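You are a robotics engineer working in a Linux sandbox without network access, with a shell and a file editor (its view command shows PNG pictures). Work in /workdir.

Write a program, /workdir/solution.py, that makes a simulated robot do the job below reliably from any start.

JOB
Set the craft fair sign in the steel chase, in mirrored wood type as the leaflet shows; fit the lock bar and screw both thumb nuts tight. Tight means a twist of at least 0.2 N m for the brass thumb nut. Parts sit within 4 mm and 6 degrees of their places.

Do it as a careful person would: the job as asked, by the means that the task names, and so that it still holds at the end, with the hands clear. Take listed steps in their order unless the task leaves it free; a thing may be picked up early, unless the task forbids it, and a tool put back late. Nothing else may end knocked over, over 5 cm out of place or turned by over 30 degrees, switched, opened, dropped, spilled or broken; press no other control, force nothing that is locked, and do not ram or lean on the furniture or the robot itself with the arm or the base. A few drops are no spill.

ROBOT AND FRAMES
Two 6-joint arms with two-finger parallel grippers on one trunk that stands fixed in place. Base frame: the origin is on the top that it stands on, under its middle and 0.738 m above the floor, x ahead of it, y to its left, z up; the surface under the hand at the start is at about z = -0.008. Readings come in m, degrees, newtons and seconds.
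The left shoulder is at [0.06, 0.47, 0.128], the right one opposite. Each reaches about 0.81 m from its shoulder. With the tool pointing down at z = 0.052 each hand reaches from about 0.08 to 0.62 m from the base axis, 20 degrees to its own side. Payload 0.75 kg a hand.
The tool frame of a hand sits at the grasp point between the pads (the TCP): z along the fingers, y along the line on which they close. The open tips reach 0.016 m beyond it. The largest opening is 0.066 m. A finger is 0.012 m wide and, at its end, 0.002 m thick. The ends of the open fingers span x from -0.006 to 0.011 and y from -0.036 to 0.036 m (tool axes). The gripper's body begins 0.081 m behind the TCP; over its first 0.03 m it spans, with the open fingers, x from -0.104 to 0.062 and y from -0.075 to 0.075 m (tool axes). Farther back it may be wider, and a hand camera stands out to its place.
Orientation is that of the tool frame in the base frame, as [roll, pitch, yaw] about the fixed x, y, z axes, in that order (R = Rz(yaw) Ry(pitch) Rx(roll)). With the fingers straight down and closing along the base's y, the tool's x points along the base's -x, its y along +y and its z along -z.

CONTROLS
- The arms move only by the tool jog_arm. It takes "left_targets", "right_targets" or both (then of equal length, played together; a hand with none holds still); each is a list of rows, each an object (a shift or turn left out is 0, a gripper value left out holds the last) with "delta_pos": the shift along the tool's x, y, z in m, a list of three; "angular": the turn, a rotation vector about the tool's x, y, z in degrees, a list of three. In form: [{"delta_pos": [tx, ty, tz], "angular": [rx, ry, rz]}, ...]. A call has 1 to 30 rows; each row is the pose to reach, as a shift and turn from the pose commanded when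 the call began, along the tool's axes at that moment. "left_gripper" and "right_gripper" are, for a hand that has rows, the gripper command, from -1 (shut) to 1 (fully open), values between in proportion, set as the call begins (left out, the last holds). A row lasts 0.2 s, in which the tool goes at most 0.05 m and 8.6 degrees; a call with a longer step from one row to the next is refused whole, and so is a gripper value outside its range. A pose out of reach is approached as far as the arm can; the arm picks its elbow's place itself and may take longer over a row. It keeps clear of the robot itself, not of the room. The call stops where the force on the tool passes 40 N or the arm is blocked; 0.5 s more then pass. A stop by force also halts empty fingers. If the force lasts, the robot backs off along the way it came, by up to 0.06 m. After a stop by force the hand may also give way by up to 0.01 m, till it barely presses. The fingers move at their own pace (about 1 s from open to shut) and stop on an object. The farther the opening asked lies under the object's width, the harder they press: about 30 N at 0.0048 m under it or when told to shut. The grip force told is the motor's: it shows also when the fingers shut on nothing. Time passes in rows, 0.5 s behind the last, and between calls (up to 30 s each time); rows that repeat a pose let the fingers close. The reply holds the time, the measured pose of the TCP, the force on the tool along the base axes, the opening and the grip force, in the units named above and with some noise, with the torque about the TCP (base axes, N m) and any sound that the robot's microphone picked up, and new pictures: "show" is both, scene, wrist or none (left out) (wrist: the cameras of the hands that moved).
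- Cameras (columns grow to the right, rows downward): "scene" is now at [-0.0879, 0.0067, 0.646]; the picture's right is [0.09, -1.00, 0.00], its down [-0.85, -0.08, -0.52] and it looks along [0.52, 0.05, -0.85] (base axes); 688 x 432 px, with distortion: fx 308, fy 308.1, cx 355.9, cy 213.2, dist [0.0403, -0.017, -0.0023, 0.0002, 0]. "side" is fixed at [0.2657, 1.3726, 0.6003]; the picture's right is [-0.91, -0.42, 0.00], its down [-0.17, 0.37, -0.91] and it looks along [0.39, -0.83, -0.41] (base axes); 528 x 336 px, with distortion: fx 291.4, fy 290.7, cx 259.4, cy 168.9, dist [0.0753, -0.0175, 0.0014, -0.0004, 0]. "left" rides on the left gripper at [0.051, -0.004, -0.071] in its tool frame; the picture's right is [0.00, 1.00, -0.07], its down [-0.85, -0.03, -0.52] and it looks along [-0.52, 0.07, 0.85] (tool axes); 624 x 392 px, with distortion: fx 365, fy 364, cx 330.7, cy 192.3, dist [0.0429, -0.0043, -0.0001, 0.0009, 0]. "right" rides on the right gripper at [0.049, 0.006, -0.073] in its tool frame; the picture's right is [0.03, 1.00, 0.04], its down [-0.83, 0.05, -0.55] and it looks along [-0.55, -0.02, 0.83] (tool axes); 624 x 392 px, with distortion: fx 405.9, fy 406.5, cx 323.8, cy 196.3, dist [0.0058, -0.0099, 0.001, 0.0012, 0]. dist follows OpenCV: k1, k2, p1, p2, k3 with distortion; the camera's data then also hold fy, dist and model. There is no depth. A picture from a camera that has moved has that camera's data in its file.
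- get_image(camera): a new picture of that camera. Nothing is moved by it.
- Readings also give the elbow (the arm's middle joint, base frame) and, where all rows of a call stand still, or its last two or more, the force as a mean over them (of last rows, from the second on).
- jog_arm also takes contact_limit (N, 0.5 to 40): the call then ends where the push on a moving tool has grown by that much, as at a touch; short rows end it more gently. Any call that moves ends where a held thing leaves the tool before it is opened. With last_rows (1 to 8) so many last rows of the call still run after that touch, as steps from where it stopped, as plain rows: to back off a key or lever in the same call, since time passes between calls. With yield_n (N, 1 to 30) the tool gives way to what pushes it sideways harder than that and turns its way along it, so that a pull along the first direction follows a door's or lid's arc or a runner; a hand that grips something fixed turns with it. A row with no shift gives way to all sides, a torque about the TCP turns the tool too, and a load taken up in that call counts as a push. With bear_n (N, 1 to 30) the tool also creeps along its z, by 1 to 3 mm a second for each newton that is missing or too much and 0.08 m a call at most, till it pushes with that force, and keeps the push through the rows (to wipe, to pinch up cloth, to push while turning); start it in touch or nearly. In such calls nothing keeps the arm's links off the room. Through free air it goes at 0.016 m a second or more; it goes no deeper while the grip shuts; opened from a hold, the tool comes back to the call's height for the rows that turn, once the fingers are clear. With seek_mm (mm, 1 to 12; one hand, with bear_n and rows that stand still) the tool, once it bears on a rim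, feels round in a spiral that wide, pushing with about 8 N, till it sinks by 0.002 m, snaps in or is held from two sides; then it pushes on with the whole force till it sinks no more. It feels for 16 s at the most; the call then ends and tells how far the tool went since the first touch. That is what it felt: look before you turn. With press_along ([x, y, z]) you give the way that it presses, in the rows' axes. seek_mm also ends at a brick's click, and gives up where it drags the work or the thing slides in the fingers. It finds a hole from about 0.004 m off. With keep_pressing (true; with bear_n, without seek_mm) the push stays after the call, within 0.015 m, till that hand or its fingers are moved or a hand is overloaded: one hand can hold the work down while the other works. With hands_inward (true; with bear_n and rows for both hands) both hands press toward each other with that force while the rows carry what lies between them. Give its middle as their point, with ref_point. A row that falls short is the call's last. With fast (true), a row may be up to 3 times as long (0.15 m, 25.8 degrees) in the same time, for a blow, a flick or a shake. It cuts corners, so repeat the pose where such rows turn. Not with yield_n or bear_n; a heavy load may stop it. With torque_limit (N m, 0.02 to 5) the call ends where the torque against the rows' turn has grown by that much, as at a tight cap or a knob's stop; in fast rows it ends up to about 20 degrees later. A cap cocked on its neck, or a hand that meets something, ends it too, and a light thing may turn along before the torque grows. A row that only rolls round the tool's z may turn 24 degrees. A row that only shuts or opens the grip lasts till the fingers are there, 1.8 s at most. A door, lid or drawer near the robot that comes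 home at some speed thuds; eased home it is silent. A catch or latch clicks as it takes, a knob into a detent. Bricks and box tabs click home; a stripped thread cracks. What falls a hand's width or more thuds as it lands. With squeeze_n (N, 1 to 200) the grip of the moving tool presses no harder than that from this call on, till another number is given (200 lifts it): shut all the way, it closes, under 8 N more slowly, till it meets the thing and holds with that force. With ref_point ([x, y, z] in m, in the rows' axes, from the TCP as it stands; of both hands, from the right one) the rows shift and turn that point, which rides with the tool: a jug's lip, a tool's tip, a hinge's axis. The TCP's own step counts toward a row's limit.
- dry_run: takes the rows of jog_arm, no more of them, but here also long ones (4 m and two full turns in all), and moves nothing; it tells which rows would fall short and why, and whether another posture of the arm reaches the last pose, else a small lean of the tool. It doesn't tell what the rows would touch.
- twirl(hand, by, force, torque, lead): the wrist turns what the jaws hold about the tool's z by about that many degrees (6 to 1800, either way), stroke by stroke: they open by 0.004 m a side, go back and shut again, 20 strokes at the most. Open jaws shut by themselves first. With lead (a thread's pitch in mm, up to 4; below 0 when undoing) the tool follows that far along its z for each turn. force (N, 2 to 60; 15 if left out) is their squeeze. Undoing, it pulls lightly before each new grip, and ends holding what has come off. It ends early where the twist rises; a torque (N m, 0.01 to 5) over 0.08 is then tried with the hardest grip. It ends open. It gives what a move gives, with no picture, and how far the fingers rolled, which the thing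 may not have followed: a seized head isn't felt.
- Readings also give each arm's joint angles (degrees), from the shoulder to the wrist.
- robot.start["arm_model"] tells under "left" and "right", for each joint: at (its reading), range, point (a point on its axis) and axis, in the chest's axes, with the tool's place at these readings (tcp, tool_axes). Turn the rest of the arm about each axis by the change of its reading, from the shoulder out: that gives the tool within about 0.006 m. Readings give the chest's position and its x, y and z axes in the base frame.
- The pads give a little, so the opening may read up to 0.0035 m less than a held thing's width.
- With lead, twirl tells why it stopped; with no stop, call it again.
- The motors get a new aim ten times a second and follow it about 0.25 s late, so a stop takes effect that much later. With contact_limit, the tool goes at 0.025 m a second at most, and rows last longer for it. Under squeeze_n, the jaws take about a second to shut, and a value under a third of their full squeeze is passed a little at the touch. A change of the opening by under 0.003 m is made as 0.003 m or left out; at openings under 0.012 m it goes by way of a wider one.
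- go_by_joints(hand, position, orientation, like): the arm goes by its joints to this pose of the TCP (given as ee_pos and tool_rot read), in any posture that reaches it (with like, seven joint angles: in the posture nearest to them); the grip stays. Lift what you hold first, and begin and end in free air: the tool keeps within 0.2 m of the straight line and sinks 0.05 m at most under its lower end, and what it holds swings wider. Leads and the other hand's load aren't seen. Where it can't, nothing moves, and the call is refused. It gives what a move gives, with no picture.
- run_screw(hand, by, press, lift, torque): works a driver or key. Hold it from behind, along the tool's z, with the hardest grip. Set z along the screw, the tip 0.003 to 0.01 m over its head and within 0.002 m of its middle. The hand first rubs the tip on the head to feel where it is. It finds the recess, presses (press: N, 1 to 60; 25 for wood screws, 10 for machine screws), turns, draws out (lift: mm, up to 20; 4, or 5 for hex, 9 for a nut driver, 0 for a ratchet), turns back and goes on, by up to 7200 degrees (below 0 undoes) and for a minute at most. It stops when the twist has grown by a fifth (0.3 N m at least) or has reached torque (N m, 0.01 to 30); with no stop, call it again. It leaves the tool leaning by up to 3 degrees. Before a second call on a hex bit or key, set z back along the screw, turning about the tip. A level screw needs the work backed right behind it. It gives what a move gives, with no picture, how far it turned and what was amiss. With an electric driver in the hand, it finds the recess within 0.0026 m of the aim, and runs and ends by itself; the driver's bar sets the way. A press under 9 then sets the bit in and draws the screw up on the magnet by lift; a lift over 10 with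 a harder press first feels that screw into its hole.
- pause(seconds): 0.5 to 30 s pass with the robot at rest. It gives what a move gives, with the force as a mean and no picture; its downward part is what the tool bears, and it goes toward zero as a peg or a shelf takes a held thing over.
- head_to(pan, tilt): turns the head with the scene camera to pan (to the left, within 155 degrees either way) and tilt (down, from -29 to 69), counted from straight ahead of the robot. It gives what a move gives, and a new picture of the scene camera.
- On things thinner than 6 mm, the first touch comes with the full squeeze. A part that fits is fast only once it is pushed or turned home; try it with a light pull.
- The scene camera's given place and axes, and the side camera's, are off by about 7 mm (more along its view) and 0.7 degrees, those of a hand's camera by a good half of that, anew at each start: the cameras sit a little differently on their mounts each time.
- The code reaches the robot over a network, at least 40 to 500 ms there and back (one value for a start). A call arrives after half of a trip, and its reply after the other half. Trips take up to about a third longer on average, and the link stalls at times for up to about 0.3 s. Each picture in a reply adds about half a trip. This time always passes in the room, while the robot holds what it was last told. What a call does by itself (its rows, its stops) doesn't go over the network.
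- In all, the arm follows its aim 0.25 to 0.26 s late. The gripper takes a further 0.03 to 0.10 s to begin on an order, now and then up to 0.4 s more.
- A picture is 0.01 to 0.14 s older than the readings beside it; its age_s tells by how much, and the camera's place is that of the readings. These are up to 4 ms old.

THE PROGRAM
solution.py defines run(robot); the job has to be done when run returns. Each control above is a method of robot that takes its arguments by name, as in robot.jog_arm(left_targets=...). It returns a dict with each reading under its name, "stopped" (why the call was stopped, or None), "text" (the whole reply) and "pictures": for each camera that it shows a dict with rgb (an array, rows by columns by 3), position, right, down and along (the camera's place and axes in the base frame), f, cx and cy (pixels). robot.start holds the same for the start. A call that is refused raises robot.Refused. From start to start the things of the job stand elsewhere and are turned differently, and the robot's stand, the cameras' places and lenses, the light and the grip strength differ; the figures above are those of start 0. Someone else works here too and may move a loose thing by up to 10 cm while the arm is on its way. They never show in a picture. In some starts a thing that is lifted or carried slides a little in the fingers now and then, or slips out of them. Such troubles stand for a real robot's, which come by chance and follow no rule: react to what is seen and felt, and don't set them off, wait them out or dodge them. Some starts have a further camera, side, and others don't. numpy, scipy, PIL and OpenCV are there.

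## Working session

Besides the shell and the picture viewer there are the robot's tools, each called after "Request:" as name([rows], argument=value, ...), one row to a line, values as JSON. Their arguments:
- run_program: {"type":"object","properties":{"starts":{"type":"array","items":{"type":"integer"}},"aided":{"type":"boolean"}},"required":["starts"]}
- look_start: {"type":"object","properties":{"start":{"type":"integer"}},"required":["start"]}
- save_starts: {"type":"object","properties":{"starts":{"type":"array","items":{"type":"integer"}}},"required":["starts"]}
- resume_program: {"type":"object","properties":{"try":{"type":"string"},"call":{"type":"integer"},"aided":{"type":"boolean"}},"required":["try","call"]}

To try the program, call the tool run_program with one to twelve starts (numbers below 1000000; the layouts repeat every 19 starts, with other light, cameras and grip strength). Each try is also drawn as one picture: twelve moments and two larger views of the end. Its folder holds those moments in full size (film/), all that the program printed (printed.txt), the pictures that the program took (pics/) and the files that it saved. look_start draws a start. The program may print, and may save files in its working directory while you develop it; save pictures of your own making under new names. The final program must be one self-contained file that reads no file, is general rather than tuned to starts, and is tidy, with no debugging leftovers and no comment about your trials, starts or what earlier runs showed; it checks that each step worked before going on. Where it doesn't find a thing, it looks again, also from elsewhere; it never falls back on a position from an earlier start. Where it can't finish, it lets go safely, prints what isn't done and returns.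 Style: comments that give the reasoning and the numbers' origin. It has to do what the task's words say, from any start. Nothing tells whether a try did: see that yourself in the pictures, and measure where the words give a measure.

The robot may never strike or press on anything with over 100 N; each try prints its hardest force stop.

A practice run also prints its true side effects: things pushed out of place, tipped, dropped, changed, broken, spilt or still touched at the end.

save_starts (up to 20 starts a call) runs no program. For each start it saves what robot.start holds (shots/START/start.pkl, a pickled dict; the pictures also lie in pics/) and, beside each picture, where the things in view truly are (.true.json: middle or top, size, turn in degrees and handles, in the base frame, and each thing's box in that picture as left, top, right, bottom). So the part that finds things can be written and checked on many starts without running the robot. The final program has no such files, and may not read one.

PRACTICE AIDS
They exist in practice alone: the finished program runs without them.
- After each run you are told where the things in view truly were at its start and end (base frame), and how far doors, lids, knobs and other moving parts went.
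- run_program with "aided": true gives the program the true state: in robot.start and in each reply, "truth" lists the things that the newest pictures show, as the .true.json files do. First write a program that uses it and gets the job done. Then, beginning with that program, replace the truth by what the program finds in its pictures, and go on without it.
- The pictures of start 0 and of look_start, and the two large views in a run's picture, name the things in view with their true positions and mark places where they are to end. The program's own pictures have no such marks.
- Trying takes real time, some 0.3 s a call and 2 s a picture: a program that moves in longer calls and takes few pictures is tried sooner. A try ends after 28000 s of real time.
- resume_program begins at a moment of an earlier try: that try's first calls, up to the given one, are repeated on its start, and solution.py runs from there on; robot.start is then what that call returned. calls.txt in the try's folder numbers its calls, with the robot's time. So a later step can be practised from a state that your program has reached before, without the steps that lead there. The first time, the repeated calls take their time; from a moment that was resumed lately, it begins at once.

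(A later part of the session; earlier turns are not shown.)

```bash
cd /workdir && cat build.sh && wc -l src/* && cat src/00_header.py src/10_geometry.py src/20_kinematics.py
```

```text
#!/bin/bash
# build.sh [extra files]: joins src/*.py (and development files) into solution.py; without extras, lines ending in #DEV are dropped
cd /workdir
python3 - "$@" <<'PY'
import glob,sys
parts=[open(f).read().strip('\n') for f in sorted(glob.glob('src/*.py'))+sys.argv[1:]]
t='\n\n\n'.join(parts)+'\n'
if len(sys.argv)==1: t=''.join(l for l in t.splitlines(True) if not l.rstrip().endswith('#DEV'))
open('solution.py','w').write(t)
PY
python3 -c "import ast;ast.parse(open('/workdir/solution.py').read())" && wc -l solution.py
    21 src/00_header.py
    96 src/10_geometry.py
    75 src/20_kinematics.py
   177 src/30_view.py
   197 src/40_locate.py
   253 src/50_parts.py
   315 src/55_find.py
   181 src/60_arm.py
   172 src/65_bench.py
   133 src/70_shop.py
   220 src/72_handle.py
   118 src/75_type.py
    90 src/80_bar.py
    26 src/85_nuts.py
     9 src/90_run.py
  2083 total
"""Sets the craft fair sign: ten blocks of wood type, the lock bar and two thumb nuts.

The arms' readings are off by millimetres and degrees, the line of type has 3 mm of play and the
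bar 0.3 mm. So all is measured with the hands' cameras against the grid printed on the work board:
each picture tells where the hand truly is, and outlines fitted to the pictures tell where the
parts are, on the bench and in the fingers.

Lengths are in mm and poses are 4 x 4 matrices. Unless told otherwise they are in the board's
frame: origin in the middle of its top, x away from the robot, y to the left, z up.
"""

import contextlib
import copy
import functools
import itertools
from dataclasses import dataclass, field, replace

import cv2
import numpy as np
from scipy.ndimage import gaussian_filter1d
from scipy.spatial.transform import Rotation
# ------------------------------------------------------------------------------------------------
# Geometry
# ------------------------------------------------------------------------------------------------

X, Y, Z = np.eye(3)
DEGREE = np.pi / 180
norm = np.linalg.norm


def frame(axes, origin):
    pose = np.eye(4)
    pose[:3, :3], pose[:3, 3] = axes, origin
    return pose


def shift(x, y, z):
    return frame(np.eye(3), (x, y, z))


def spin(vector):
    return cv2.Rodrigues(np.array(vector, float))[0]


def turn(axis, degrees):
    return frame(spin(axis * degrees * DEGREE), 0)


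def inverse(pose):
    return frame(pose[:3, :3].T, -pose[:3, 3] @ pose[:3, :3])


def carry(pose, points):
    """Points given in a pose's own axes, in the frame that the pose is given in."""
    return np.asarray(points, float) @ pose[:3, :3].T + pose[:3, 3]


def moved(pose, offset):
    return frame(pose[:3, :3], pose[:3, 3] + offset)


def nudge(pose, step):
    """A step is a shift and a turn (radians) about the pose's own origin, in the parent's axes."""
    return frame(spin(step[3:6]) @ pose[:3, :3], pose[:3, 3] + step[:3])


def gap(start, end):
    """The step from one pose to another."""
    rotation = Rotation.from_matrix(end[:3, :3] @ start[:3, :3].T)
    return np.r_[end[:3, 3] - start[:3, 3], rotation.as_rotvec()]


def apart(one, other):
    """The distance and the angle, in degrees, between two poses."""
    step = gap(one, other)
    return norm(step[:3]), norm(step[3:]) / DEGREE


def unit(vectors):
    return vectors / np.maximum(norm(vectors, axis=-1, keepdims=True), 1e-12)


def angle(one, other):
    return np.arccos(np.clip(unit(one) @ unit(other), -1, 1)) / DEGREE


def aligned(pose, direction, wanted):
    """The pose turned the shortest way about its origin so that a direction becomes another."""
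    return nudge(pose, np.r_[0, 0, 0, unit(np.cross(direction, wanted)) * angle(direction, wanted) * DEGREE])


def box_distance(points, low, high):
    """How far points lie outside a box; negative inside."""
    beyond = np.maximum(low - points, points - high)
    return norm(np.maximum(beyond, 0), axis=-1) + np.minimum(beyond.max(axis=-1), 0)


def lattice(low, high, spacing):
    """Points that fill a box, its faces and corners included."""
    steps = [np.linspace(a, b, int(np.ceil((b - a) / spacing)) + 1) for a, b in zip(low, high)]
    return np.array(list(itertools.product(*steps)))


def sample_lines(lines, spacing):
    """Points along straight lines, clear of the corners, and the lines' directions there."""
    points, tangents = [], []
    for start, end in np.array(lines, float):
        count = max(1, int(norm(end - start) / spacing))
        points.append(np.linspace(start, end, count + 2)[1:-1])
        tangents.append(np.tile(unit(end - start), (count, 1)))
    return np.vstack(points), np.vstack(tangents)


def sample_circle(centre, radius, count):
    around = np.linspace(0, 2 * np.pi, count, endpoint=False)
    outward = np.c_[np.cos(around), np.sin(around), np.zeros(count)]
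    return centre + radius * outward, np.cross(Z, outward)
# ------------------------------------------------------------------------------------------------
# The arms' build
# ------------------------------------------------------------------------------------------------

# Link lengths as robot.start["arm_model"] gives them. Joints are counted from the shoulder out
# (waist, shoulder, elbow, forearm roll, wrist pitch, hand roll) and are in degrees.
UPPER_ARM = np.array([59.55, 0, 300])
FOREARM = 300
HAND = 199.7
# Inside the joints' ranges, and clear of the straight elbow and wrist, where the arm locks up.
JOINT_LOW = np.array([-165, -60, 30, -120, 20, -165])
JOINT_HIGH = np.array([165, 65, 165, 120, 119, 165])


class Linkage:
    """The ideal arm in the robot's base frame. Side is 1 for the left arm, -1 for the right."""

    def __init__(self, side):
        self.sense = -side
        self.shoulder = np.array([60, 470 * side, 128.0])

    def chain(self, joints):
        """The tool's pose, and each joint's axis and a point on it."""
        roll = self.sense * Z
        links = zip(joints, (roll, Y, Y, roll, Y, roll), (0 * Z, UPPER_ARM, FOREARM * Z, 0 * Z, 0 * Z, HAND * Z))
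        rotation, place, axes, pivots = np.eye(3), self.shoulder, [], []
        for joint, axis, link in links:
            axes.append(rotation @ axis)
            pivots.append(place)
            rotation = rotation @ spin(axis * joint * DEGREE)
            place = place + rotation @ link
        return frame(rotation, place), np.array(axes), np.array(pivots)

    def tool(self, joints):
        return self.chain(joints)[0]

    def joints(self, tool):
        """The joints for a pose, elbow up. A pose out of reach gives a straight elbow."""
        wrist = tool[:3, 3] - HAND * tool[:3, 2] - self.shoulder
        upper, crank = norm(UPPER_ARM), np.arctan2(UPPER_ARM[0], UPPER_ARM[2])
        bend = np.arccos(np.clip((wrist @ wrist - upper**2 - FOREARM**2) / (2 * upper * FOREARM), -1, 1))
        lean = np.arctan2(norm(wrist[:2]), wrist[2])
        lean -= np.arctan2(FOREARM * np.sin(bend), upper + FOREARM * np.cos(bend))
        waist = np.arctan2(wrist[1], wrist[0])
        rest = (spin(Z * waist) @ spin(Y * (lean + bend))).T @ tool[:3, :3]
        return np.degrees([
            self.sense * waist, lean - crank, bend + crank,
            self.sense * np.arctan2(rest[1, 2], rest[0, 2]),
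            np.arccos(np.clip(rest[2, 2], -1, 1)),
            self.sense * np.arctan2(rest[2, 1], -rest[2, 0])])

    def loads(self, joints):
        """The torque of the arm's weight on each joint in N m, with some 8 N for each link."""
        tool, axes, pivots = self.chain(joints)
        ends = np.vstack([pivots[1:4], tool[:3, 3]])
        levers = (ends[1:] + ends[:-1])[:, None] / 2 - pivots
        carried = np.arange(6) <= np.array([[1], [2], [4]])
        return ((np.cross(levers, -0.008 * Z) * axes).sum(axis=2) * carried).sum(axis=0)

    @staticmethod
    def friction(joints):
        """How far each joint sags from its command, and how far it trails it when it moves.

        Both are read minus commanded angles, fitted to the level reach of the two links in m.
        """
        upper = (spin(Y * joints[1] * DEGREE) @ UPPER_ARM)[0] / 1000
        fore = FOREARM / 1000 * np.sin((joints[1] + joints[2]) * DEGREE)
        sag = np.array([0, 2.8 * upper + 2.1 * fore, 1.4 * fore, 0, 0, 0])
        trail = np.array([0.18, 0.2 + 1.9 * abs(upper + fore / 2), 0.43, 0.17, 0.25, 0.17])
        return sag, trail


def joint_room(joints):
    """How many degrees are left to the nearest limit; negative beyond it."""
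    return min((joints - JOINT_LOW).min(), (JOINT_HIGH - joints).min())
```

```bash
cd /workdir && cat src/60_arm.py src/65_bench.py
```

```text
# ------------------------------------------------------------------------------------------------
# Moving the arms
# ------------------------------------------------------------------------------------------------

FULL_OPENING = 66
FINGERTIP = np.array([PAD_MIDDLE, 0, TIP])
TOOL_DOWN = turn(Y, 180)


class Stuck(Exception):
    """The job can't go on; the message tells what isn't done."""


class Rig:
    """The robot and its newest readings. Its moves are for one arm or for both together."""

    def __init__(self, robot):
        self.robot, self.reply = robot, robot.start
        self.arms = [Arm(self, "left", 1), Arm(self, "right", -1)]

    def call(self, control, **arguments):
        self.reply = getattr(self.robot, control)(**arguments)
        return self.reply

    def jog(self, commands, opening=None, **options):
        """Plays each arm's commanded poses; False if the robot stopped short."""
        count = max(map(len, commands.values()))
        for first in range(0, count, 30):
            arguments = {}
            for arm, poses in commands.items():
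                poses = (poses + count * poses[-1:])[first:min(first + 30, count)]
                steps = [gap(np.eye(4), inverse(arm.command) @ pose) for pose in poses]
                arguments[f"{arm.name}_targets"] = [
                    {"delta_pos": (step[:3] / 1000).tolist(), "angular": (step[3:] / DEGREE).tolist()} for step in steps]
                if opening is not None:
                    arguments[f"{arm.name}_gripper"] = float(2 * opening / FULL_OPENING - 1)
                arm.command = poses[-1]
            reply = self.call("jog_arm", **arguments, **options)
            if reply["stopped"] or "out of reach" in reply["text"]:
                for arm in commands:
                    arm.lose_command()
                return False
        return True

    def grip(self, arms, opening, **options):
        self.jog({arm: 2 * [arm.command] for arm in arms}, opening, **options)

    def glide(self, routes, pace=6, **options):
        """Moves each hand along straight lines through its true poses, at about so many mm a row."""
        routes = {arm: [arm.reading, *map(arm.locator.reading_for, poses)] for arm, poses in routes.items()}
        paths = {arm: [] for arm in routes}
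        for legs in zip(*map(itertools.pairwise, routes.values())):
            shares = eased(3 + max(max(np.multiply(apart(*leg), (1, 3))) for leg in legs) / pace)
            for arm, (start, end) in zip(routes, legs):
                paths[arm] += [arm.linkage.joints(nudge(start, share * gap(start, end))) for share in shares]
        return self.jog({arm: arm.commands(path) for arm, path in paths.items()}, **options)

    def settle(self, targets, level=0.6, height=1.2):
        """Brings the fingertips to within so many mm of where they are at the targets."""
        for _ in range(5):
            goals = {arm: arm.correction(target, level, height) for arm, target in targets.items()}
            commands = {arm: arm.commands([arm.joints_for(goal)]) for arm, goal in goals.items() if goal is not None}
            if not commands or not self.jog(commands):
                break


def eased(count):
    """Shares of a way for so many rows, with a soft start and end."""
    time = np.arange(1, int(count) + 1) / int(count)
    return time**2 * (3 - 2 * time)


class Arm:
    """Moves a hand to true poses. Rows count from the commanded pose, so that is kept track of."""

    def __init__(self, rig, name, side):
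        self.rig, self.name, self.side = rig, name, side
        self.linkage = Linkage(side)
        self.locator = Locator(self.linkage)
        self.command, self.in_step = self.reading, False

    @property
    def reading(self):
        axes = Rotation.from_euler("xyz", self.rig.reply[f"{self.name}_tool_rot"], degrees=True).as_matrix()
        return frame(axes, 1000 * np.array(self.rig.reply[f"{self.name}_ee_pos"]))

    @property
    def joints(self):
        return self.linkage.joints(self.reading)

    @property
    def pose(self):
        return self.locator.true_pose(self.reading)

    @property
    def opening(self):
        return 1000 * self.rig.reply[f"{self.name}_width"]

    def joints_for(self, pose):
        return self.linkage.joints(self.locator.reading_for(pose))

    def rough_joints(self, pose):
        """Good to some degrees, which the joint limits allow for, and quick enough for planning."""
        return self.linkage.joints(inverse(self.locator.base) @ pose)

    def stretch(self, points):
        return norm((points - carry(self.locator.base, self.linkage.shoulder))[..., :2], axis=-1)

    def lose_command(self):
        """After a stop the robot commands the pose that it reads; after other changes, roughly so."""
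        self.command, self.in_step = self.reading, False

    def regain_command(self):
        """A move by joints sets the command outright. It needs free air."""
        if not self.in_step:
            turned = Rotation.from_matrix(self.command[:3, :3]).as_euler("xyz", degrees=True)
            with contextlib.suppress(self.rig.robot.Refused):
                self.rig.call("go_by_joints", hand=self.name, position=(self.command[:3, 3] / 1000).tolist(),
                              orientation=turned.tolist(), like=np.insert(self.joints, 2, 0).tolist())
                self.in_step = True

    def commands(self, path):
        """The commanded poses that take the joints along a path, ahead of it by sag and friction."""
        aim, at, poses = self.linkage.joints(self.command), self.joints, [self.command]
        for goal in path:
            sag, trail = self.linkage.friction(goal)
            way = np.sign(goal - at) * (abs(goal - at) > 0.05)
            lead = goal - sag + way * trail
            if len(path) == 1:
                # A correction: a joint that stuck short needs its command moved on in any case.
                lead = np.where(way * (lead - aim) > abs(goal - at), lead, aim + goal - at)
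            aim, at = np.where(way, lead, aim), np.where(way, goal, at)
            last, step = poses[-1], gap(poses[-1], self.linkage.tool(aim))
            rows = int(max(norm(step[:3]) / 48, norm(step[3:]) / DEGREE / 8.3)) + 1
            poses += [nudge(last, step * (row + 1) / rows) for row in range(rows)]
        return poses[1:]

    def swing(self, goal, outward=0, upward=0):
        """The joints' path to a goal, even in reach and height but for a bulge of so many mm."""
        start, shoulder = self.joints, self.linkage.shoulder
        ends = np.array([self.linkage.tool(joints)[:3, 3] - shoulder for joints in (start, goal)])
        length = norm(ends[1] - ends[0]) + 2 * (outward + upward)
        path = []
        for share in eased(4 + max(length / 22, abs(goal - start).max() / 5, (ends[0] - ends[1])[2] / 12)):
            pose, bulge = self.linkage.tool(start + share * (goal - start)), np.sin(np.pi * share)
            reach = np.interp(share, (0, 1), norm(ends[:, :2], axis=1)) + bulge * outward
            height = np.interp(share, (0, 1), ends[:, 2]) + bulge * upward
            pose[:3, 3] = shoulder + reach * unit((pose[:3, 3] - shoulder) * (1, 1, 0)) + height * Z
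            path.append(self.linkage.joints(pose))
        return path

    def correction(self, target, level, height):
        """The pose to aim at so that the fingertips get to their place; None if they are there.

        The joints stick and slip by a fifth of a degree, which is 2 mm from the shoulder but a
        third of that from the wrist. So the wrist takes up what is left.
        """
        pose = self.pose
        tip, wrist = carry(pose, FINGERTIP), carry(pose, -HAND * Z)
        error = carry(target, FINGERTIP) - tip
        twist = gap(pose, target)[3:] @ pose[:3, 2] / DEGREE
        if norm(error[:2]) < level and abs(error[2]) < height and abs(twist) < 1:
            return None
        if norm(error[:2]) > 3.5 or abs(error @ pose[:3, 2]) > 0.9 * height:
            return target
        return aligned(pose @ shift(0, 0, -HAND), tip - wrist, tip + error - wrist) @ shift(0, 0, HAND) @ turn(Z, twist)

    def follow(self, path, **options):
        return self.rig.jog({self: self.commands(path)}, **options)

    def glide(self, *targets, **options):
        return self.rig.glide({self: targets}, **options)

    def picture(self):
        self.rig.jog({self: [self.command]}, show="wrist")
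        return View(self.rig.reply["pictures"][self.name], self.reading, self.opening)

    def look(self):
        view = self.picture()
        self.locator.locate(view)
        return view
# ------------------------------------------------------------------------------------------------
# What lies where, and where there is room for a hand
# ------------------------------------------------------------------------------------------------


@functools.cache
def hand_points(opening):
    """Points on a hand in its tool frame, and the distance that each should keep from things."""
    fingers = []
    for depth in (0, 4, 8, 14, 22, 32, 45, 60):
        back, out = depth * INNER_EDGE, depth * OUTER_EDGE
        finger = lattice((PAD_X[0] + back[0], opening / 2, TIP - depth),
                         (PAD_X[1] + out[0], opening / 2 + TIP_THICKNESS + out[1], TIP - depth), 4 + depth / 5)
        fingers += [finger, finger * (1, -1, 1)]
    # The gripper's body as the robot's description gives it, the camera and the wrist.
    bulk = [lattice((-104, -75, -111), (62, 75, -81), 30), lattice((35, -22, -80), (68, 22, -64), 22),
            lattice((-35, -35, -230), (35, 35, -140), 45)]
    points = np.vstack(fingers + bulk)
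    return points, np.clip(0.08 * (TIP - points[:, 2]), 0, 8)


def surroundings(points, base):
    """How far points are from all that isn't a part, given the pose of the robot's base frame."""
    far = 2000
    robot = carry(inverse(base), points)
    pole = norm(robot[:, :2], axis=1)
    mirrored = np.c_[robot[:, 0] - 60, abs(robot[:, 1]) - 470, robot[:, 2]]
    waist = norm(mirrored[:, :2], axis=1)
    return np.min([
        points[:, 2] - TABLE,
        box_distance(points, np.r_[-BOARD, -far], np.r_[BOARD, 0]),
        # The leaflet stands 15 mm or more behind the board and leans back by 33 degrees.
        np.maximum(0.85 * (BOARD[0] + 15 - points[:, 0]) + 0.52 * (points[:, 2] - TABLE), abs(points[:, 1]) - 300),
        # Other people's things, up to 100 mm high, may lie beyond the board's right end.
        np.maximum(0.8 * (points[:, 1] + BOARD[1] + 50) + 0.6 * (points[:, 2] - TABLE), points[:, 2] - 90),
        # The head's pole and its foot; each arm's plate, foot and shoulder.
        pole - 40, np.maximum(pole - 62, robot[:, 2] - 70),
        box_distance(mirrored, np.array([-far, -106, -far]), np.array([112, 106, 6])),
        np.maximum(waist - 105, robot[:, 2] - 30), np.maximum(waist - 72, robot[:, 2] - 200)], axis=0)


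def slot(index):
    """A block's place in the chase's frame, with the line packed against its first end."""
    along = SLOT_END - sum(BLOCK_WIDTHS[sign] for sign in LINE[:index]) - BLOCK_WIDTHS[LINE[index]] / 2
    return np.array([RAIL_FACE - BLOCK_LENGTH / 2, along, PLATE_TOP])


class Lost(Exception):
    """Things aren't where they were thought to be, so the bench has to be looked over again."""


class Bench:
    """The parts where they were last seen."""

    def __init__(self):
        self.parts = []

    def of(self, *shapes):
        return [part for part in self.parts if part.shape in shapes]

    @property
    def blocks(self):
        return self.of(*BLOCKS.values())

    @property
    def chase(self):
        return self.of(CHASE)[0]

    @property
    def scale(self):
        return self.chase.scale

    def in_chase(self, nominal):
        """The pose at a place of the chase, with the chase's axes."""
        return frame(self.chase.pose[:3, :3], self.chase.point(nominal))

    def place(self, index):
        """The pose of a block in the line: its top points to the rail."""
        return self.in_chase(slot(index)) @ turn(Z, -90)

    def off_place(self, block, index):
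        """How far a block is from a place in the line: mm along the chase's axes, and degrees."""
        place = self.place(index)
        degrees = min(apart(place @ turn(Z, way), block.pose)[1] for way in block.shape.ways)
        return np.r_[gap(place, block.pose)[:3] @ self.chase.pose[:3, :3], degrees]

    def block_in(self, index):
        """The block that stands in a place of the line, if the right one does, near enough to be pushed home."""
        blocks = self.of(BLOCKS[LINE[index]])
        return next((block for block in blocks if (abs(self.off_place(block, index)) < (6, 6, 2, 10)).all()), None)

    @property
    def line(self):
        return [self.block_in(index) for index in range(len(LINE))]

    def distance(self, points, base, ignore=()):
        near = [part for part in self.parts if part not in ignore and part.distance(points[0]) < 220]
        return np.min([surroundings(points, base), *(part.distance(points) for part in near)], axis=0)

    def room(self, arm, tool, opening, ignore=()):
        """How many mm a hand has to spare at a pose."""
        points, margins = hand_points(round(opening))
        return (self.distance(carry(tool, points), arm.locator.base, ignore) - margins).min()

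    def reachable(self, arm, tool, opening, ignore=(), room=0):
        return joint_room(arm.rough_joints(tool)) > 0 and self.room(arm, tool, opening, ignore) > room

    def note(self, part):
        """Takes a part in, in place of what was thought to lie on its spot."""
        self.parts = [other for other in self.parts if other.shape is CHASE or part.distance(other.middle) > 0] + [part]

    def strike(self, part):
        self.parts = [other for other in self.parts if other is not part]

    def note_blocks(self, views, base):
        """Takes in the blocks that pictures show, and strikes those that they show to be gone.

        The blocks in the line are known from closer looks, so they are left as they are.
        """
        line = list(filter(None, self.line))
        for block in self.blocks:
            scores = readings(block, views)
            if block not in line and scores and scores[-1] < 0.4:
                self.strike(block)
        for block in find_blocks(views, self.scale):
            if surroundings(block.middle[None], base) > 0 and all(other.distance(block.middle) > 0 for other in line):
                self.note(block)

        def vacant(spot):
            return self.distance(np.array([spot + 15 * Z]), base) > 4

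        for sign, shape in BLOCKS.items():
            if len(views) > 1 and len(self.of(shape)) < LINE.count(sign):
                self.parts += filter(None, [find_unread(views, shape, self.scale, vacant)])

    def recheck(self, part, view):
        """Measures a part anew in a close picture. If it isn't where it was, it is struck."""
        reach = norm(part.middle - view.eye)
        in_front = [block for block in self.blocks if block is not part and norm(block.middle - view.eye) < reach]
        view = without(view, in_front, 0)
        found = seen_again(part, view)
        self.strike(part)
        if found:
            part.pose = levelled(found, view).pose
            self.note(part)
        return bool(found)

    def recheck_chase(self, view, *held):
        """Measures the chase anew in a close picture; what stands in it goes along."""
        chase = self.chase
        view = without(view, [part for part in (*self.parts, *held) if part is not chase], 2)
        found = fit(chase, [view], (1.5, 1.5, 0, 0, 0, 0.2, 0))
        note('  chase', six(gap(chase.pose, found.pose))[[0, 1, 5]], found.support, len(found.outline(view)[0]))  #DEV
        if found.support > 0.5:
            change = found.pose @ inverse(chase.pose)
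            for part in [part for part in self.parts if chase.distance(part.pose[:3, 3]) < 3]:
                part.pose = change @ part.pose
        elif found.support < 0.25 and len(chase.outline(view)[0]) > 40:
            raise Lost


def without(view, parts, margin):
    """The view with some parts, and a margin in mm round them, taken out of its free area."""
    view = copy.copy(view)
    view.free = view.free.copy()
    for part in parts:
        low, high = part.shape.boxes[0]
        points = part.point(lattice(low - margin, high + margin, 40))
        points = points[(points - view.eye) @ view.camera[:3, 2] > 20]
        if len(points):
            cv2.fillConvexPoly(view.free, cv2.convexHull(view.project(points).astype(np.int32)), 0)
    return view
```

```bash
cd /workdir && cat src/70_shop.py src/72_handle.py
```

```text
# ------------------------------------------------------------------------------------------------
# Getting about and looking
# ------------------------------------------------------------------------------------------------

# The first looks, in the base frame: a picture from OVERVIEW mm covers about this spacing.
OVERVIEW = 280
SURVEY = {"left": (540, 380, 220, 60), "right": (-110, -280)}
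SURVEY_AHEAD = (190, 310, 430)
# The ray, in the camera's axes, on which a thing is well clear of the fingers and the picture's rim.
AIM = unit(np.array([0, -0.24, 1]))


class Shop:
    """The robot at the bench."""

    def __init__(self, robot):
        self.rig, self.bench = Rig(robot), Bench()
        self.arms = self.rig.arms
        self.parked = set()

    @staticmethod
    def parking(arm):
        """In the base frame: high before its own shoulder, out of the other arm's reach."""
        return shift(300, 420 * arm.side, 250) @ TOOL_DOWN

    @property
    def base(self):
        return self.arms[0].locator.base

    @property
    def last_spot(self):
        """Where the hand that is at work is."""
        return min((arm.pose[:3, 3] for arm in self.arms), key=lambda spot: spot[2])

    def park(self, arm):
        if arm not in self.parked:
            self.move(arm, arm.locator.base @ self.parking(arm))
            self.parked.add(arm)

    def move(self, arm, tool, opening=None):
        """Takes a hand through free air, by the flattest path that has room."""
        arm.regain_command()
        goal, choices = arm.joints_for(tool), []
        for bulge in ((0, 0), (0, 25), (50, 25), (0, 60), (100, 60)):
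            path = arm.swing(goal, *bulge)
            rooms = [self.bench.room(arm, arm.locator.true_pose(arm.linkage.tool(joints)), arm.opening) for joints in path]
            choices.append((min(rooms), path))
            if min(rooms) > min(22, rooms[0] - 2, rooms[-1] - 2):
                break
        self.parked.discard(arm)
        return arm.follow(max(choices, key=lambda choice: choice[0])[1], opening=opening)

    def travel(self, arm, tool, opening=None):
        """Like move, with the other arm out of the way."""
        for other in self.arms:
            if other is not arm:
                self.park(other)
        return self.move(arm, tool, opening)

    def look_at(self, point, distance=OVERVIEW, arms=None, toward_eye=Z):
        """Brings a camera to where it sees a point from about a direction; gives the arm, if any can."""
        choices = []
        for arm, yaw, pitch in itertools.product(arms or self.arms, range(0, 360, 15), range(-30, 31, 10)):
            tool = turn(Z, yaw) @ TOOL_DOWN @ turn(Y, pitch)
            tool[:3, 3] = point - carry(tool @ arm.locator.mount, distance * AIM)
            joints, camera = arm.rough_joints(tool), tool @ arm.locator.mount
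            if joint_room(joints) > 0:
                # Off the wanted direction is bad, and so is a long way or a view off the grid.
                beyond = camera[:3, 3] + camera[:3, 2] * camera[2, 3] / max(0.1, -camera[2, 2])
                cost = max(10, angle(camera[:3, 3] - point, toward_eye)) + abs(joints - arm.joints).max() / 25
                cost += np.maximum(abs(beyond[:2]) - BOARD + 60, 0).sum() / 8 + 6 * (arm in self.parked)
                choices.append((cost + 5 * abs(np.sin(yaw * DEGREE)), arm, tool))
        for _, arm, tool in sorted(choices, key=lambda choice: choice[0]):
            if self.bench.room(arm, tool, FULL_OPENING) > 20:
                self.travel(arm, tool, FULL_OPENING)
                return arm
        return None

    def look_round(self, part):
        """Pictures of a part from close by: from behind its face, from the side and from before it."""
        before = unit(part.pose[:3, 2] * (1, 1, 0) + 0.01 * X)
        arms = (self.look_at(part.middle, 200, toward_eye=Z + 0.6 * side) for side in (-before, np.cross(Z, before), before))
        return [arm.look() for arm in arms if arm]

    def survey(self):
        """Parks the hands, looks over the bench and finds the chase and all else that shows."""
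        for arm in 2 * self.arms:
            if not arm.in_step:
                arm.command = self.parking(arm)
                arm.regain_command()
        self.parked.update(self.arms)
        views = []
        for arm in self.arms:
            own = [arm.picture()]
            arm.locator.mount = own[0].camera
            for column, y in enumerate(SURVEY[arm.name]):
                for x in SURVEY_AHEAD[::(-1) ** column]:
                    if self.look_at(carry(arm.locator.base, (x, y, 10)), arms=[arm]):
                        own.append(arm.picture())
            if not arm.locator.calibrate(own):
                raise Stuck("the work board was not found, so nothing is set")
            views += own
        bench = self.bench
        chase = self.search(find_chase, np.zeros(3), views)
        if not chase:
            raise Stuck("the chase was not found, so nothing is set")
        bench.parts = list(filter(None, [chase, find_bar(views, chase.scale), *find_nuts(views, chase.scale)]))
        bench.note_blocks(views, self.base)
        note('survey', bench.scale, ''.join(b.shape.sign for b in bench.blocks), len(bench.of(NUT)), len(bench.of(BAR)))  #DEV
        return views

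    def search(self, find, around, views=()):
        """Looks at ever more of the bench, outward from a spot, till find gives something for the views."""
        views = list(views)
        cells = BENCH.reshape(-1, 3)
        unseen = (surroundings(cells + 20 * Z, self.base) > 5) & (abs(cells[:, :2]) < BOARD + 100).all(axis=1)
        unseen = unseen.reshape(ON_BOARD.shape)
        fresh = views
        while True:
            for view in fresh:
                unseen &= cv2.erode(from_above(view, view.free, 15)[1].astype(np.uint8), disc(25)) == 0
            found = find(views)
            if found or not unseen.any():
                return found
            spots = BENCH[unseen]
            nearest = spots[norm(spots - around, axis=1).argmin()]
            unseen &= norm(BENCH - nearest, axis=2) > 40
            arm = self.look_at(spots[norm(spots - nearest, axis=1) < 70].mean(axis=0) + 15 * Z)
            fresh = [arm.look()] if arm else []
            views = views + fresh
            note('search', nearest)  #DEV
            if fresh and self.bench.of(CHASE):
                self.bench.note_blocks(views[-6:], self.base)
# ------------------------------------------------------------------------------------------------
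# Taking parts and putting them down
# ------------------------------------------------------------------------------------------------

# Tilted by more than this, the gripper's body would come down to the bench.
MOST_TILT = 38


@dataclass
class Move:
    """A way to take a part: the tool's pose and the part's width there, and the part's pose to be."""

    arm: Arm
    part: Part
    tool: np.ndarray
    width: float
    target: np.ndarray = None
    final: bool = True

    def __post_init__(self):
        # The part's pose in the tool frame: as planned at first, later as seen.
        self.grip = inverse(self.tool) @ self.part.pose
        self.opening = self.width + 12

    def there(self, offset=0):
        """The tool's pose that holds the part at its target, or shifted from it."""
        return moved(self.target, offset) @ inverse(self.grip)

    @property
    def error(self):
        """How far the held part is from its target."""
        return gap(self.target, self.arm.pose @ self.grip)[:3]

    @property
    def holds(self):
        # The pads give by up to 3.5 mm.
        return -4.5 < self.arm.opening - self.width < 1.5

    def possible(self, bench, tool, ignore=()):
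        return all(bench.reachable(self.arm, pose, self.opening, [self.part, *ignore], 0.5) for pose in (tool, above(tool)))

    @property
    def cost(self):
        """Tilt is bad, and so are joints near their limits and, a little, a long way to the part."""
        joints = [self.arm.rough_joints(tool) for tool in (self.tool, self.there())]
        cramped = max(0, 12 - min(map(joint_room, joints)))
        return angle(self.tool[:3, 2], -Z) + cramped + abs(joints[0] - self.arm.joints).max() / 60


def above(tool):
    """Lifted to where a held part passes 10 mm or more over the type and the studs."""
    return moved(tool, max(42, 76 - tool[2, 3]) * Z)


def tool_at(point, closing, tilt):
    """The tool with its fingertips at a point, as steep as the closing line allows, then tilted."""
    forward = unit(closing * closing[2] - Z)
    return frame(np.c_[np.cross(closing, forward), closing, forward], point) @ turn(Y, tilt) @ shift(*-FINGERTIP)


def resting(part, axes, spot):
    """The part with these axes on the bench, its middle over a spot."""
    posed = replace(part, pose=frame(axes, 0))
    return replace(part, pose=frame(axes, spot - (*posed.middle[:2], posed.body()[:, 2].min())))


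def free_spots(bench, part):
    spots = lattice(np.r_[30 - BOARD, 0], np.r_[BOARD - 30, 0], 15)
    return spots[np.min([other.distance(spots + 5 * Z) for other in bench.parts if other is not part], axis=0) > 40]


def rightings(bench, arms, part):
    """Ways to take a part, the easiest first, each with the axes at which to let go of it.

    A part that lies face down gets as far as its side.
    """
    ways = []
    tilts = np.linspace(-MOST_TILT, MOST_TILT, 7)
    for arm, (line, width), flip, tilt in itertools.product(arms, part.shape.grips, (1, -1), tilts):
        closing = flip * part.pose[:3, :3] @ line
        if abs(closing[2]) > 0.75:
            continue
        move = Move(arm, part, tool_at(part.middle, closing, tilt) @ shift(0, 0, 2), part.scale * width, final=False)
        if not move.possible(bench, move.tool):
            continue
        back, across = -move.tool[:3, 2], np.cross(closing, part.pose[:3, 2])
        for up in (across, -across) if part.lean > 120 else (part.pose[:3, 2],):
            short = max(0, angle(back, up) - MOST_TILT - 0.5)
            if short < part.shape.rights_itself:
                up = spin(unit(np.cross(up, back)) * short * DEGREE) @ up
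                cost = max(angle(back, Z), angle(back, up)) + 2 * short + replace(move, target=part.pose).cost / 2
                ways.append((cost, move, aligned(part.pose, up, Z)[:3, :3]))
    return [way[1:] for way in sorted(ways, key=lambda way: way[0])]


def staging_move(shop, part, goal, onward):
    """A way to put a part down face up on a free spot, from where onward has a move for it.

    That rights a part that leans or lies on its side, and hands one over to the other arm.
    """
    bench, spots = shop.bench, free_spots(shop.bench, part)
    fetcher = min(shop.arms, key=lambda arm: arm.stretch(goal))
    rest = copy.copy(bench)
    rest.strike(part)
    for move, axes in rightings(bench, shop.arms, part):
        # A good spot is near the way, and from 250 to 510 mm before the shoulders of both arms.
        costs = norm(spots - goal, axis=1) + 1.2 * norm(spots - part.middle, axis=1)
        costs += sum(np.maximum(abs(arm.stretch(spots) - 380) - 130, 0) ** 2 / 8 for arm in (move.arm, fetcher))
        for yaw, spot in itertools.product(sorted(range(-180, 180, 30), key=abs), spots[np.argsort(costs)[:48:3]]):
            lain = resting(part, spin(Z * yaw * DEGREE) @ axes, spot)
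            move.target, body = lain.pose, lain.body(20)
            if (abs(body[:, :2]) < BOARD).all() and all(other.distance(body).min() > 15 for other in rest.parts):
                flat = resting(part, aligned(lain.pose, lain.pose[:3, 2], Z)[:3, :3], spot)
                if move.possible(rest, move.there()) and (lain.lean > 60 or onward(rest, flat)):
                    return move
    raise Stuck(f"no hand can take the {part.shape.name} where it lies")


def approach(shop, part, plan):
    """Brings a hand over a part and gives the move planned from a close look; None if it is gone."""
    move = plan(part)
    for _ in range(4):
        arm = move.arm
        note('move', part.shape.name, part.middle.round(), round(part.lean), arm.name, move.final, move.target[:3, 3].round(), 'tilt', round(angle(move.tool[:3, 2], -Z)), round(angle(move.there()[:3, 2], -Z)))  #DEV
        shop.travel(arm, above(move.tool), FULL_OPENING)
        if not shop.bench.recheck(part, arm.look()):
            note('  GONE')  #DEV
            return None
        move = plan(part)
        if move.arm is arm and max(apart(arm.pose, above(move.tool))) < 16:
            return move
    return None


def take(shop, *moves):
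    """Grips a part with one hand or both; False, with the hands lifted again, if that fails."""
    rig, arms = shop.rig, [move.arm for move in moves]
    rig.grip(arms, moves[0].opening)
    down = rig.glide({move.arm: [move.tool @ shift(0, 0, -18), move.tool] for move in moves})
    note('  down', *[six(gap(m.tool, m.arm.pose))[:3] for m in moves])  #DEV
    # A hand that stays some mm short has come down on something.
    if down and all(apart(move.arm.pose, move.tool)[0] < 4 for move in moves):
        rig.settle({move.arm: move.tool for move in moves}, 1.2)
        rig.grip(arms, 0)
        note('  shut', *[f'{m.arm.opening - m.width:.1f} {six(gap(m.tool, m.arm.pose))[:3]}' for m in moves])  #DEV
        if all(move.holds for move in moves):
            return True
    note('  MISSED')  #DEV
    let_go(shop, *moves)
    return False


def let_go(shop, *moves):
    shop.rig.grip([move.arm for move in moves], moves[0].opening)
    shop.rig.glide({move.arm: [move.arm.pose @ shift(0, 0, -18), above(move.arm.pose)] for move in moves}, 8)


def check_grip(move):
    """Measures how the part sits in the fingers. Gives the picture, or None if the part isn't there."""
    if not move.holds:
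        note('  SLIPPED OUT', move.arm.opening)  #DEV
        return None
    view = move.arm.look()
    held = seen_again(replace(move.part, pose=move.arm.pose @ move.grip), view)
    note('  held', held and six(gap(move.grip, inverse(move.arm.pose) @ held.pose)), held and held.support)  #DEV
    if not held:
        return None
    move.part.pose, move.grip = held.pose, inverse(move.arm.pose) @ held.pose
    return view


def put_away(shop, move):
    """Gives up a move. What may still be in the fingers is let go just over the nearest free spot."""
    arm = move.arm
    shop.bench.strike(move.part)
    if arm.opening > 5:
        note('  PUT AWAY')  #DEV
        spots = free_spots(shop.bench, move.part)
        for spot in spots[np.argsort(norm(spots - arm.pose[:3, 3], axis=1))]:
            move.target = resting(move.part, (arm.pose @ move.grip)[:3, :3], spot + 2 * Z).pose
            if move.possible(shop.bench, move.there()):
                shop.travel(arm, above(move.there()))
                arm.glide(move.there(), pace=4)
                break
        let_go(shop, move)


def bring(shop, move):
    """Carries the gripped part to above its target; False if it got out of hand on the way."""
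    move.arm.glide(above(move.tool), pace=8)
    shop.bench.strike(move.part)
    if move.holds:
        shop.travel(move.arm, above(move.there()))
    view = check_grip(move)
    if view is None:
        put_away(shop, move)
    elif move.final:
        shop.bench.recheck_chase(view, move.part)
    return view is not None


def release(shop, move):
    """Lets go of a part at its target and looks where it has come to lie."""
    let_go(shop, move)
    part, view = move.part, move.arm.look()
    part.pose = move.target
    if move.final:
        shop.bench.recheck_chase(view, part)
    else:
        upright = max((*part.pose[:3, :3].T, *-part.pose[:3, :3].T), key=lambda axis: axis[2])
        part.pose = resting(part, aligned(part.pose, upright, Z)[:3, :3], part.middle * (1, 1, 0)).pose
    if not part.unread:
        shop.bench.recheck(part, view)
    note('  placed', part in shop.bench.parts, six(gap(move.target, part.pose)))  #DEV


def stage(shop, move):
    if take(shop, move) and bring(shop, move):
        move.arm.glide(move.there(0.5 * Z), pace=4)
        release(shop, move)
```

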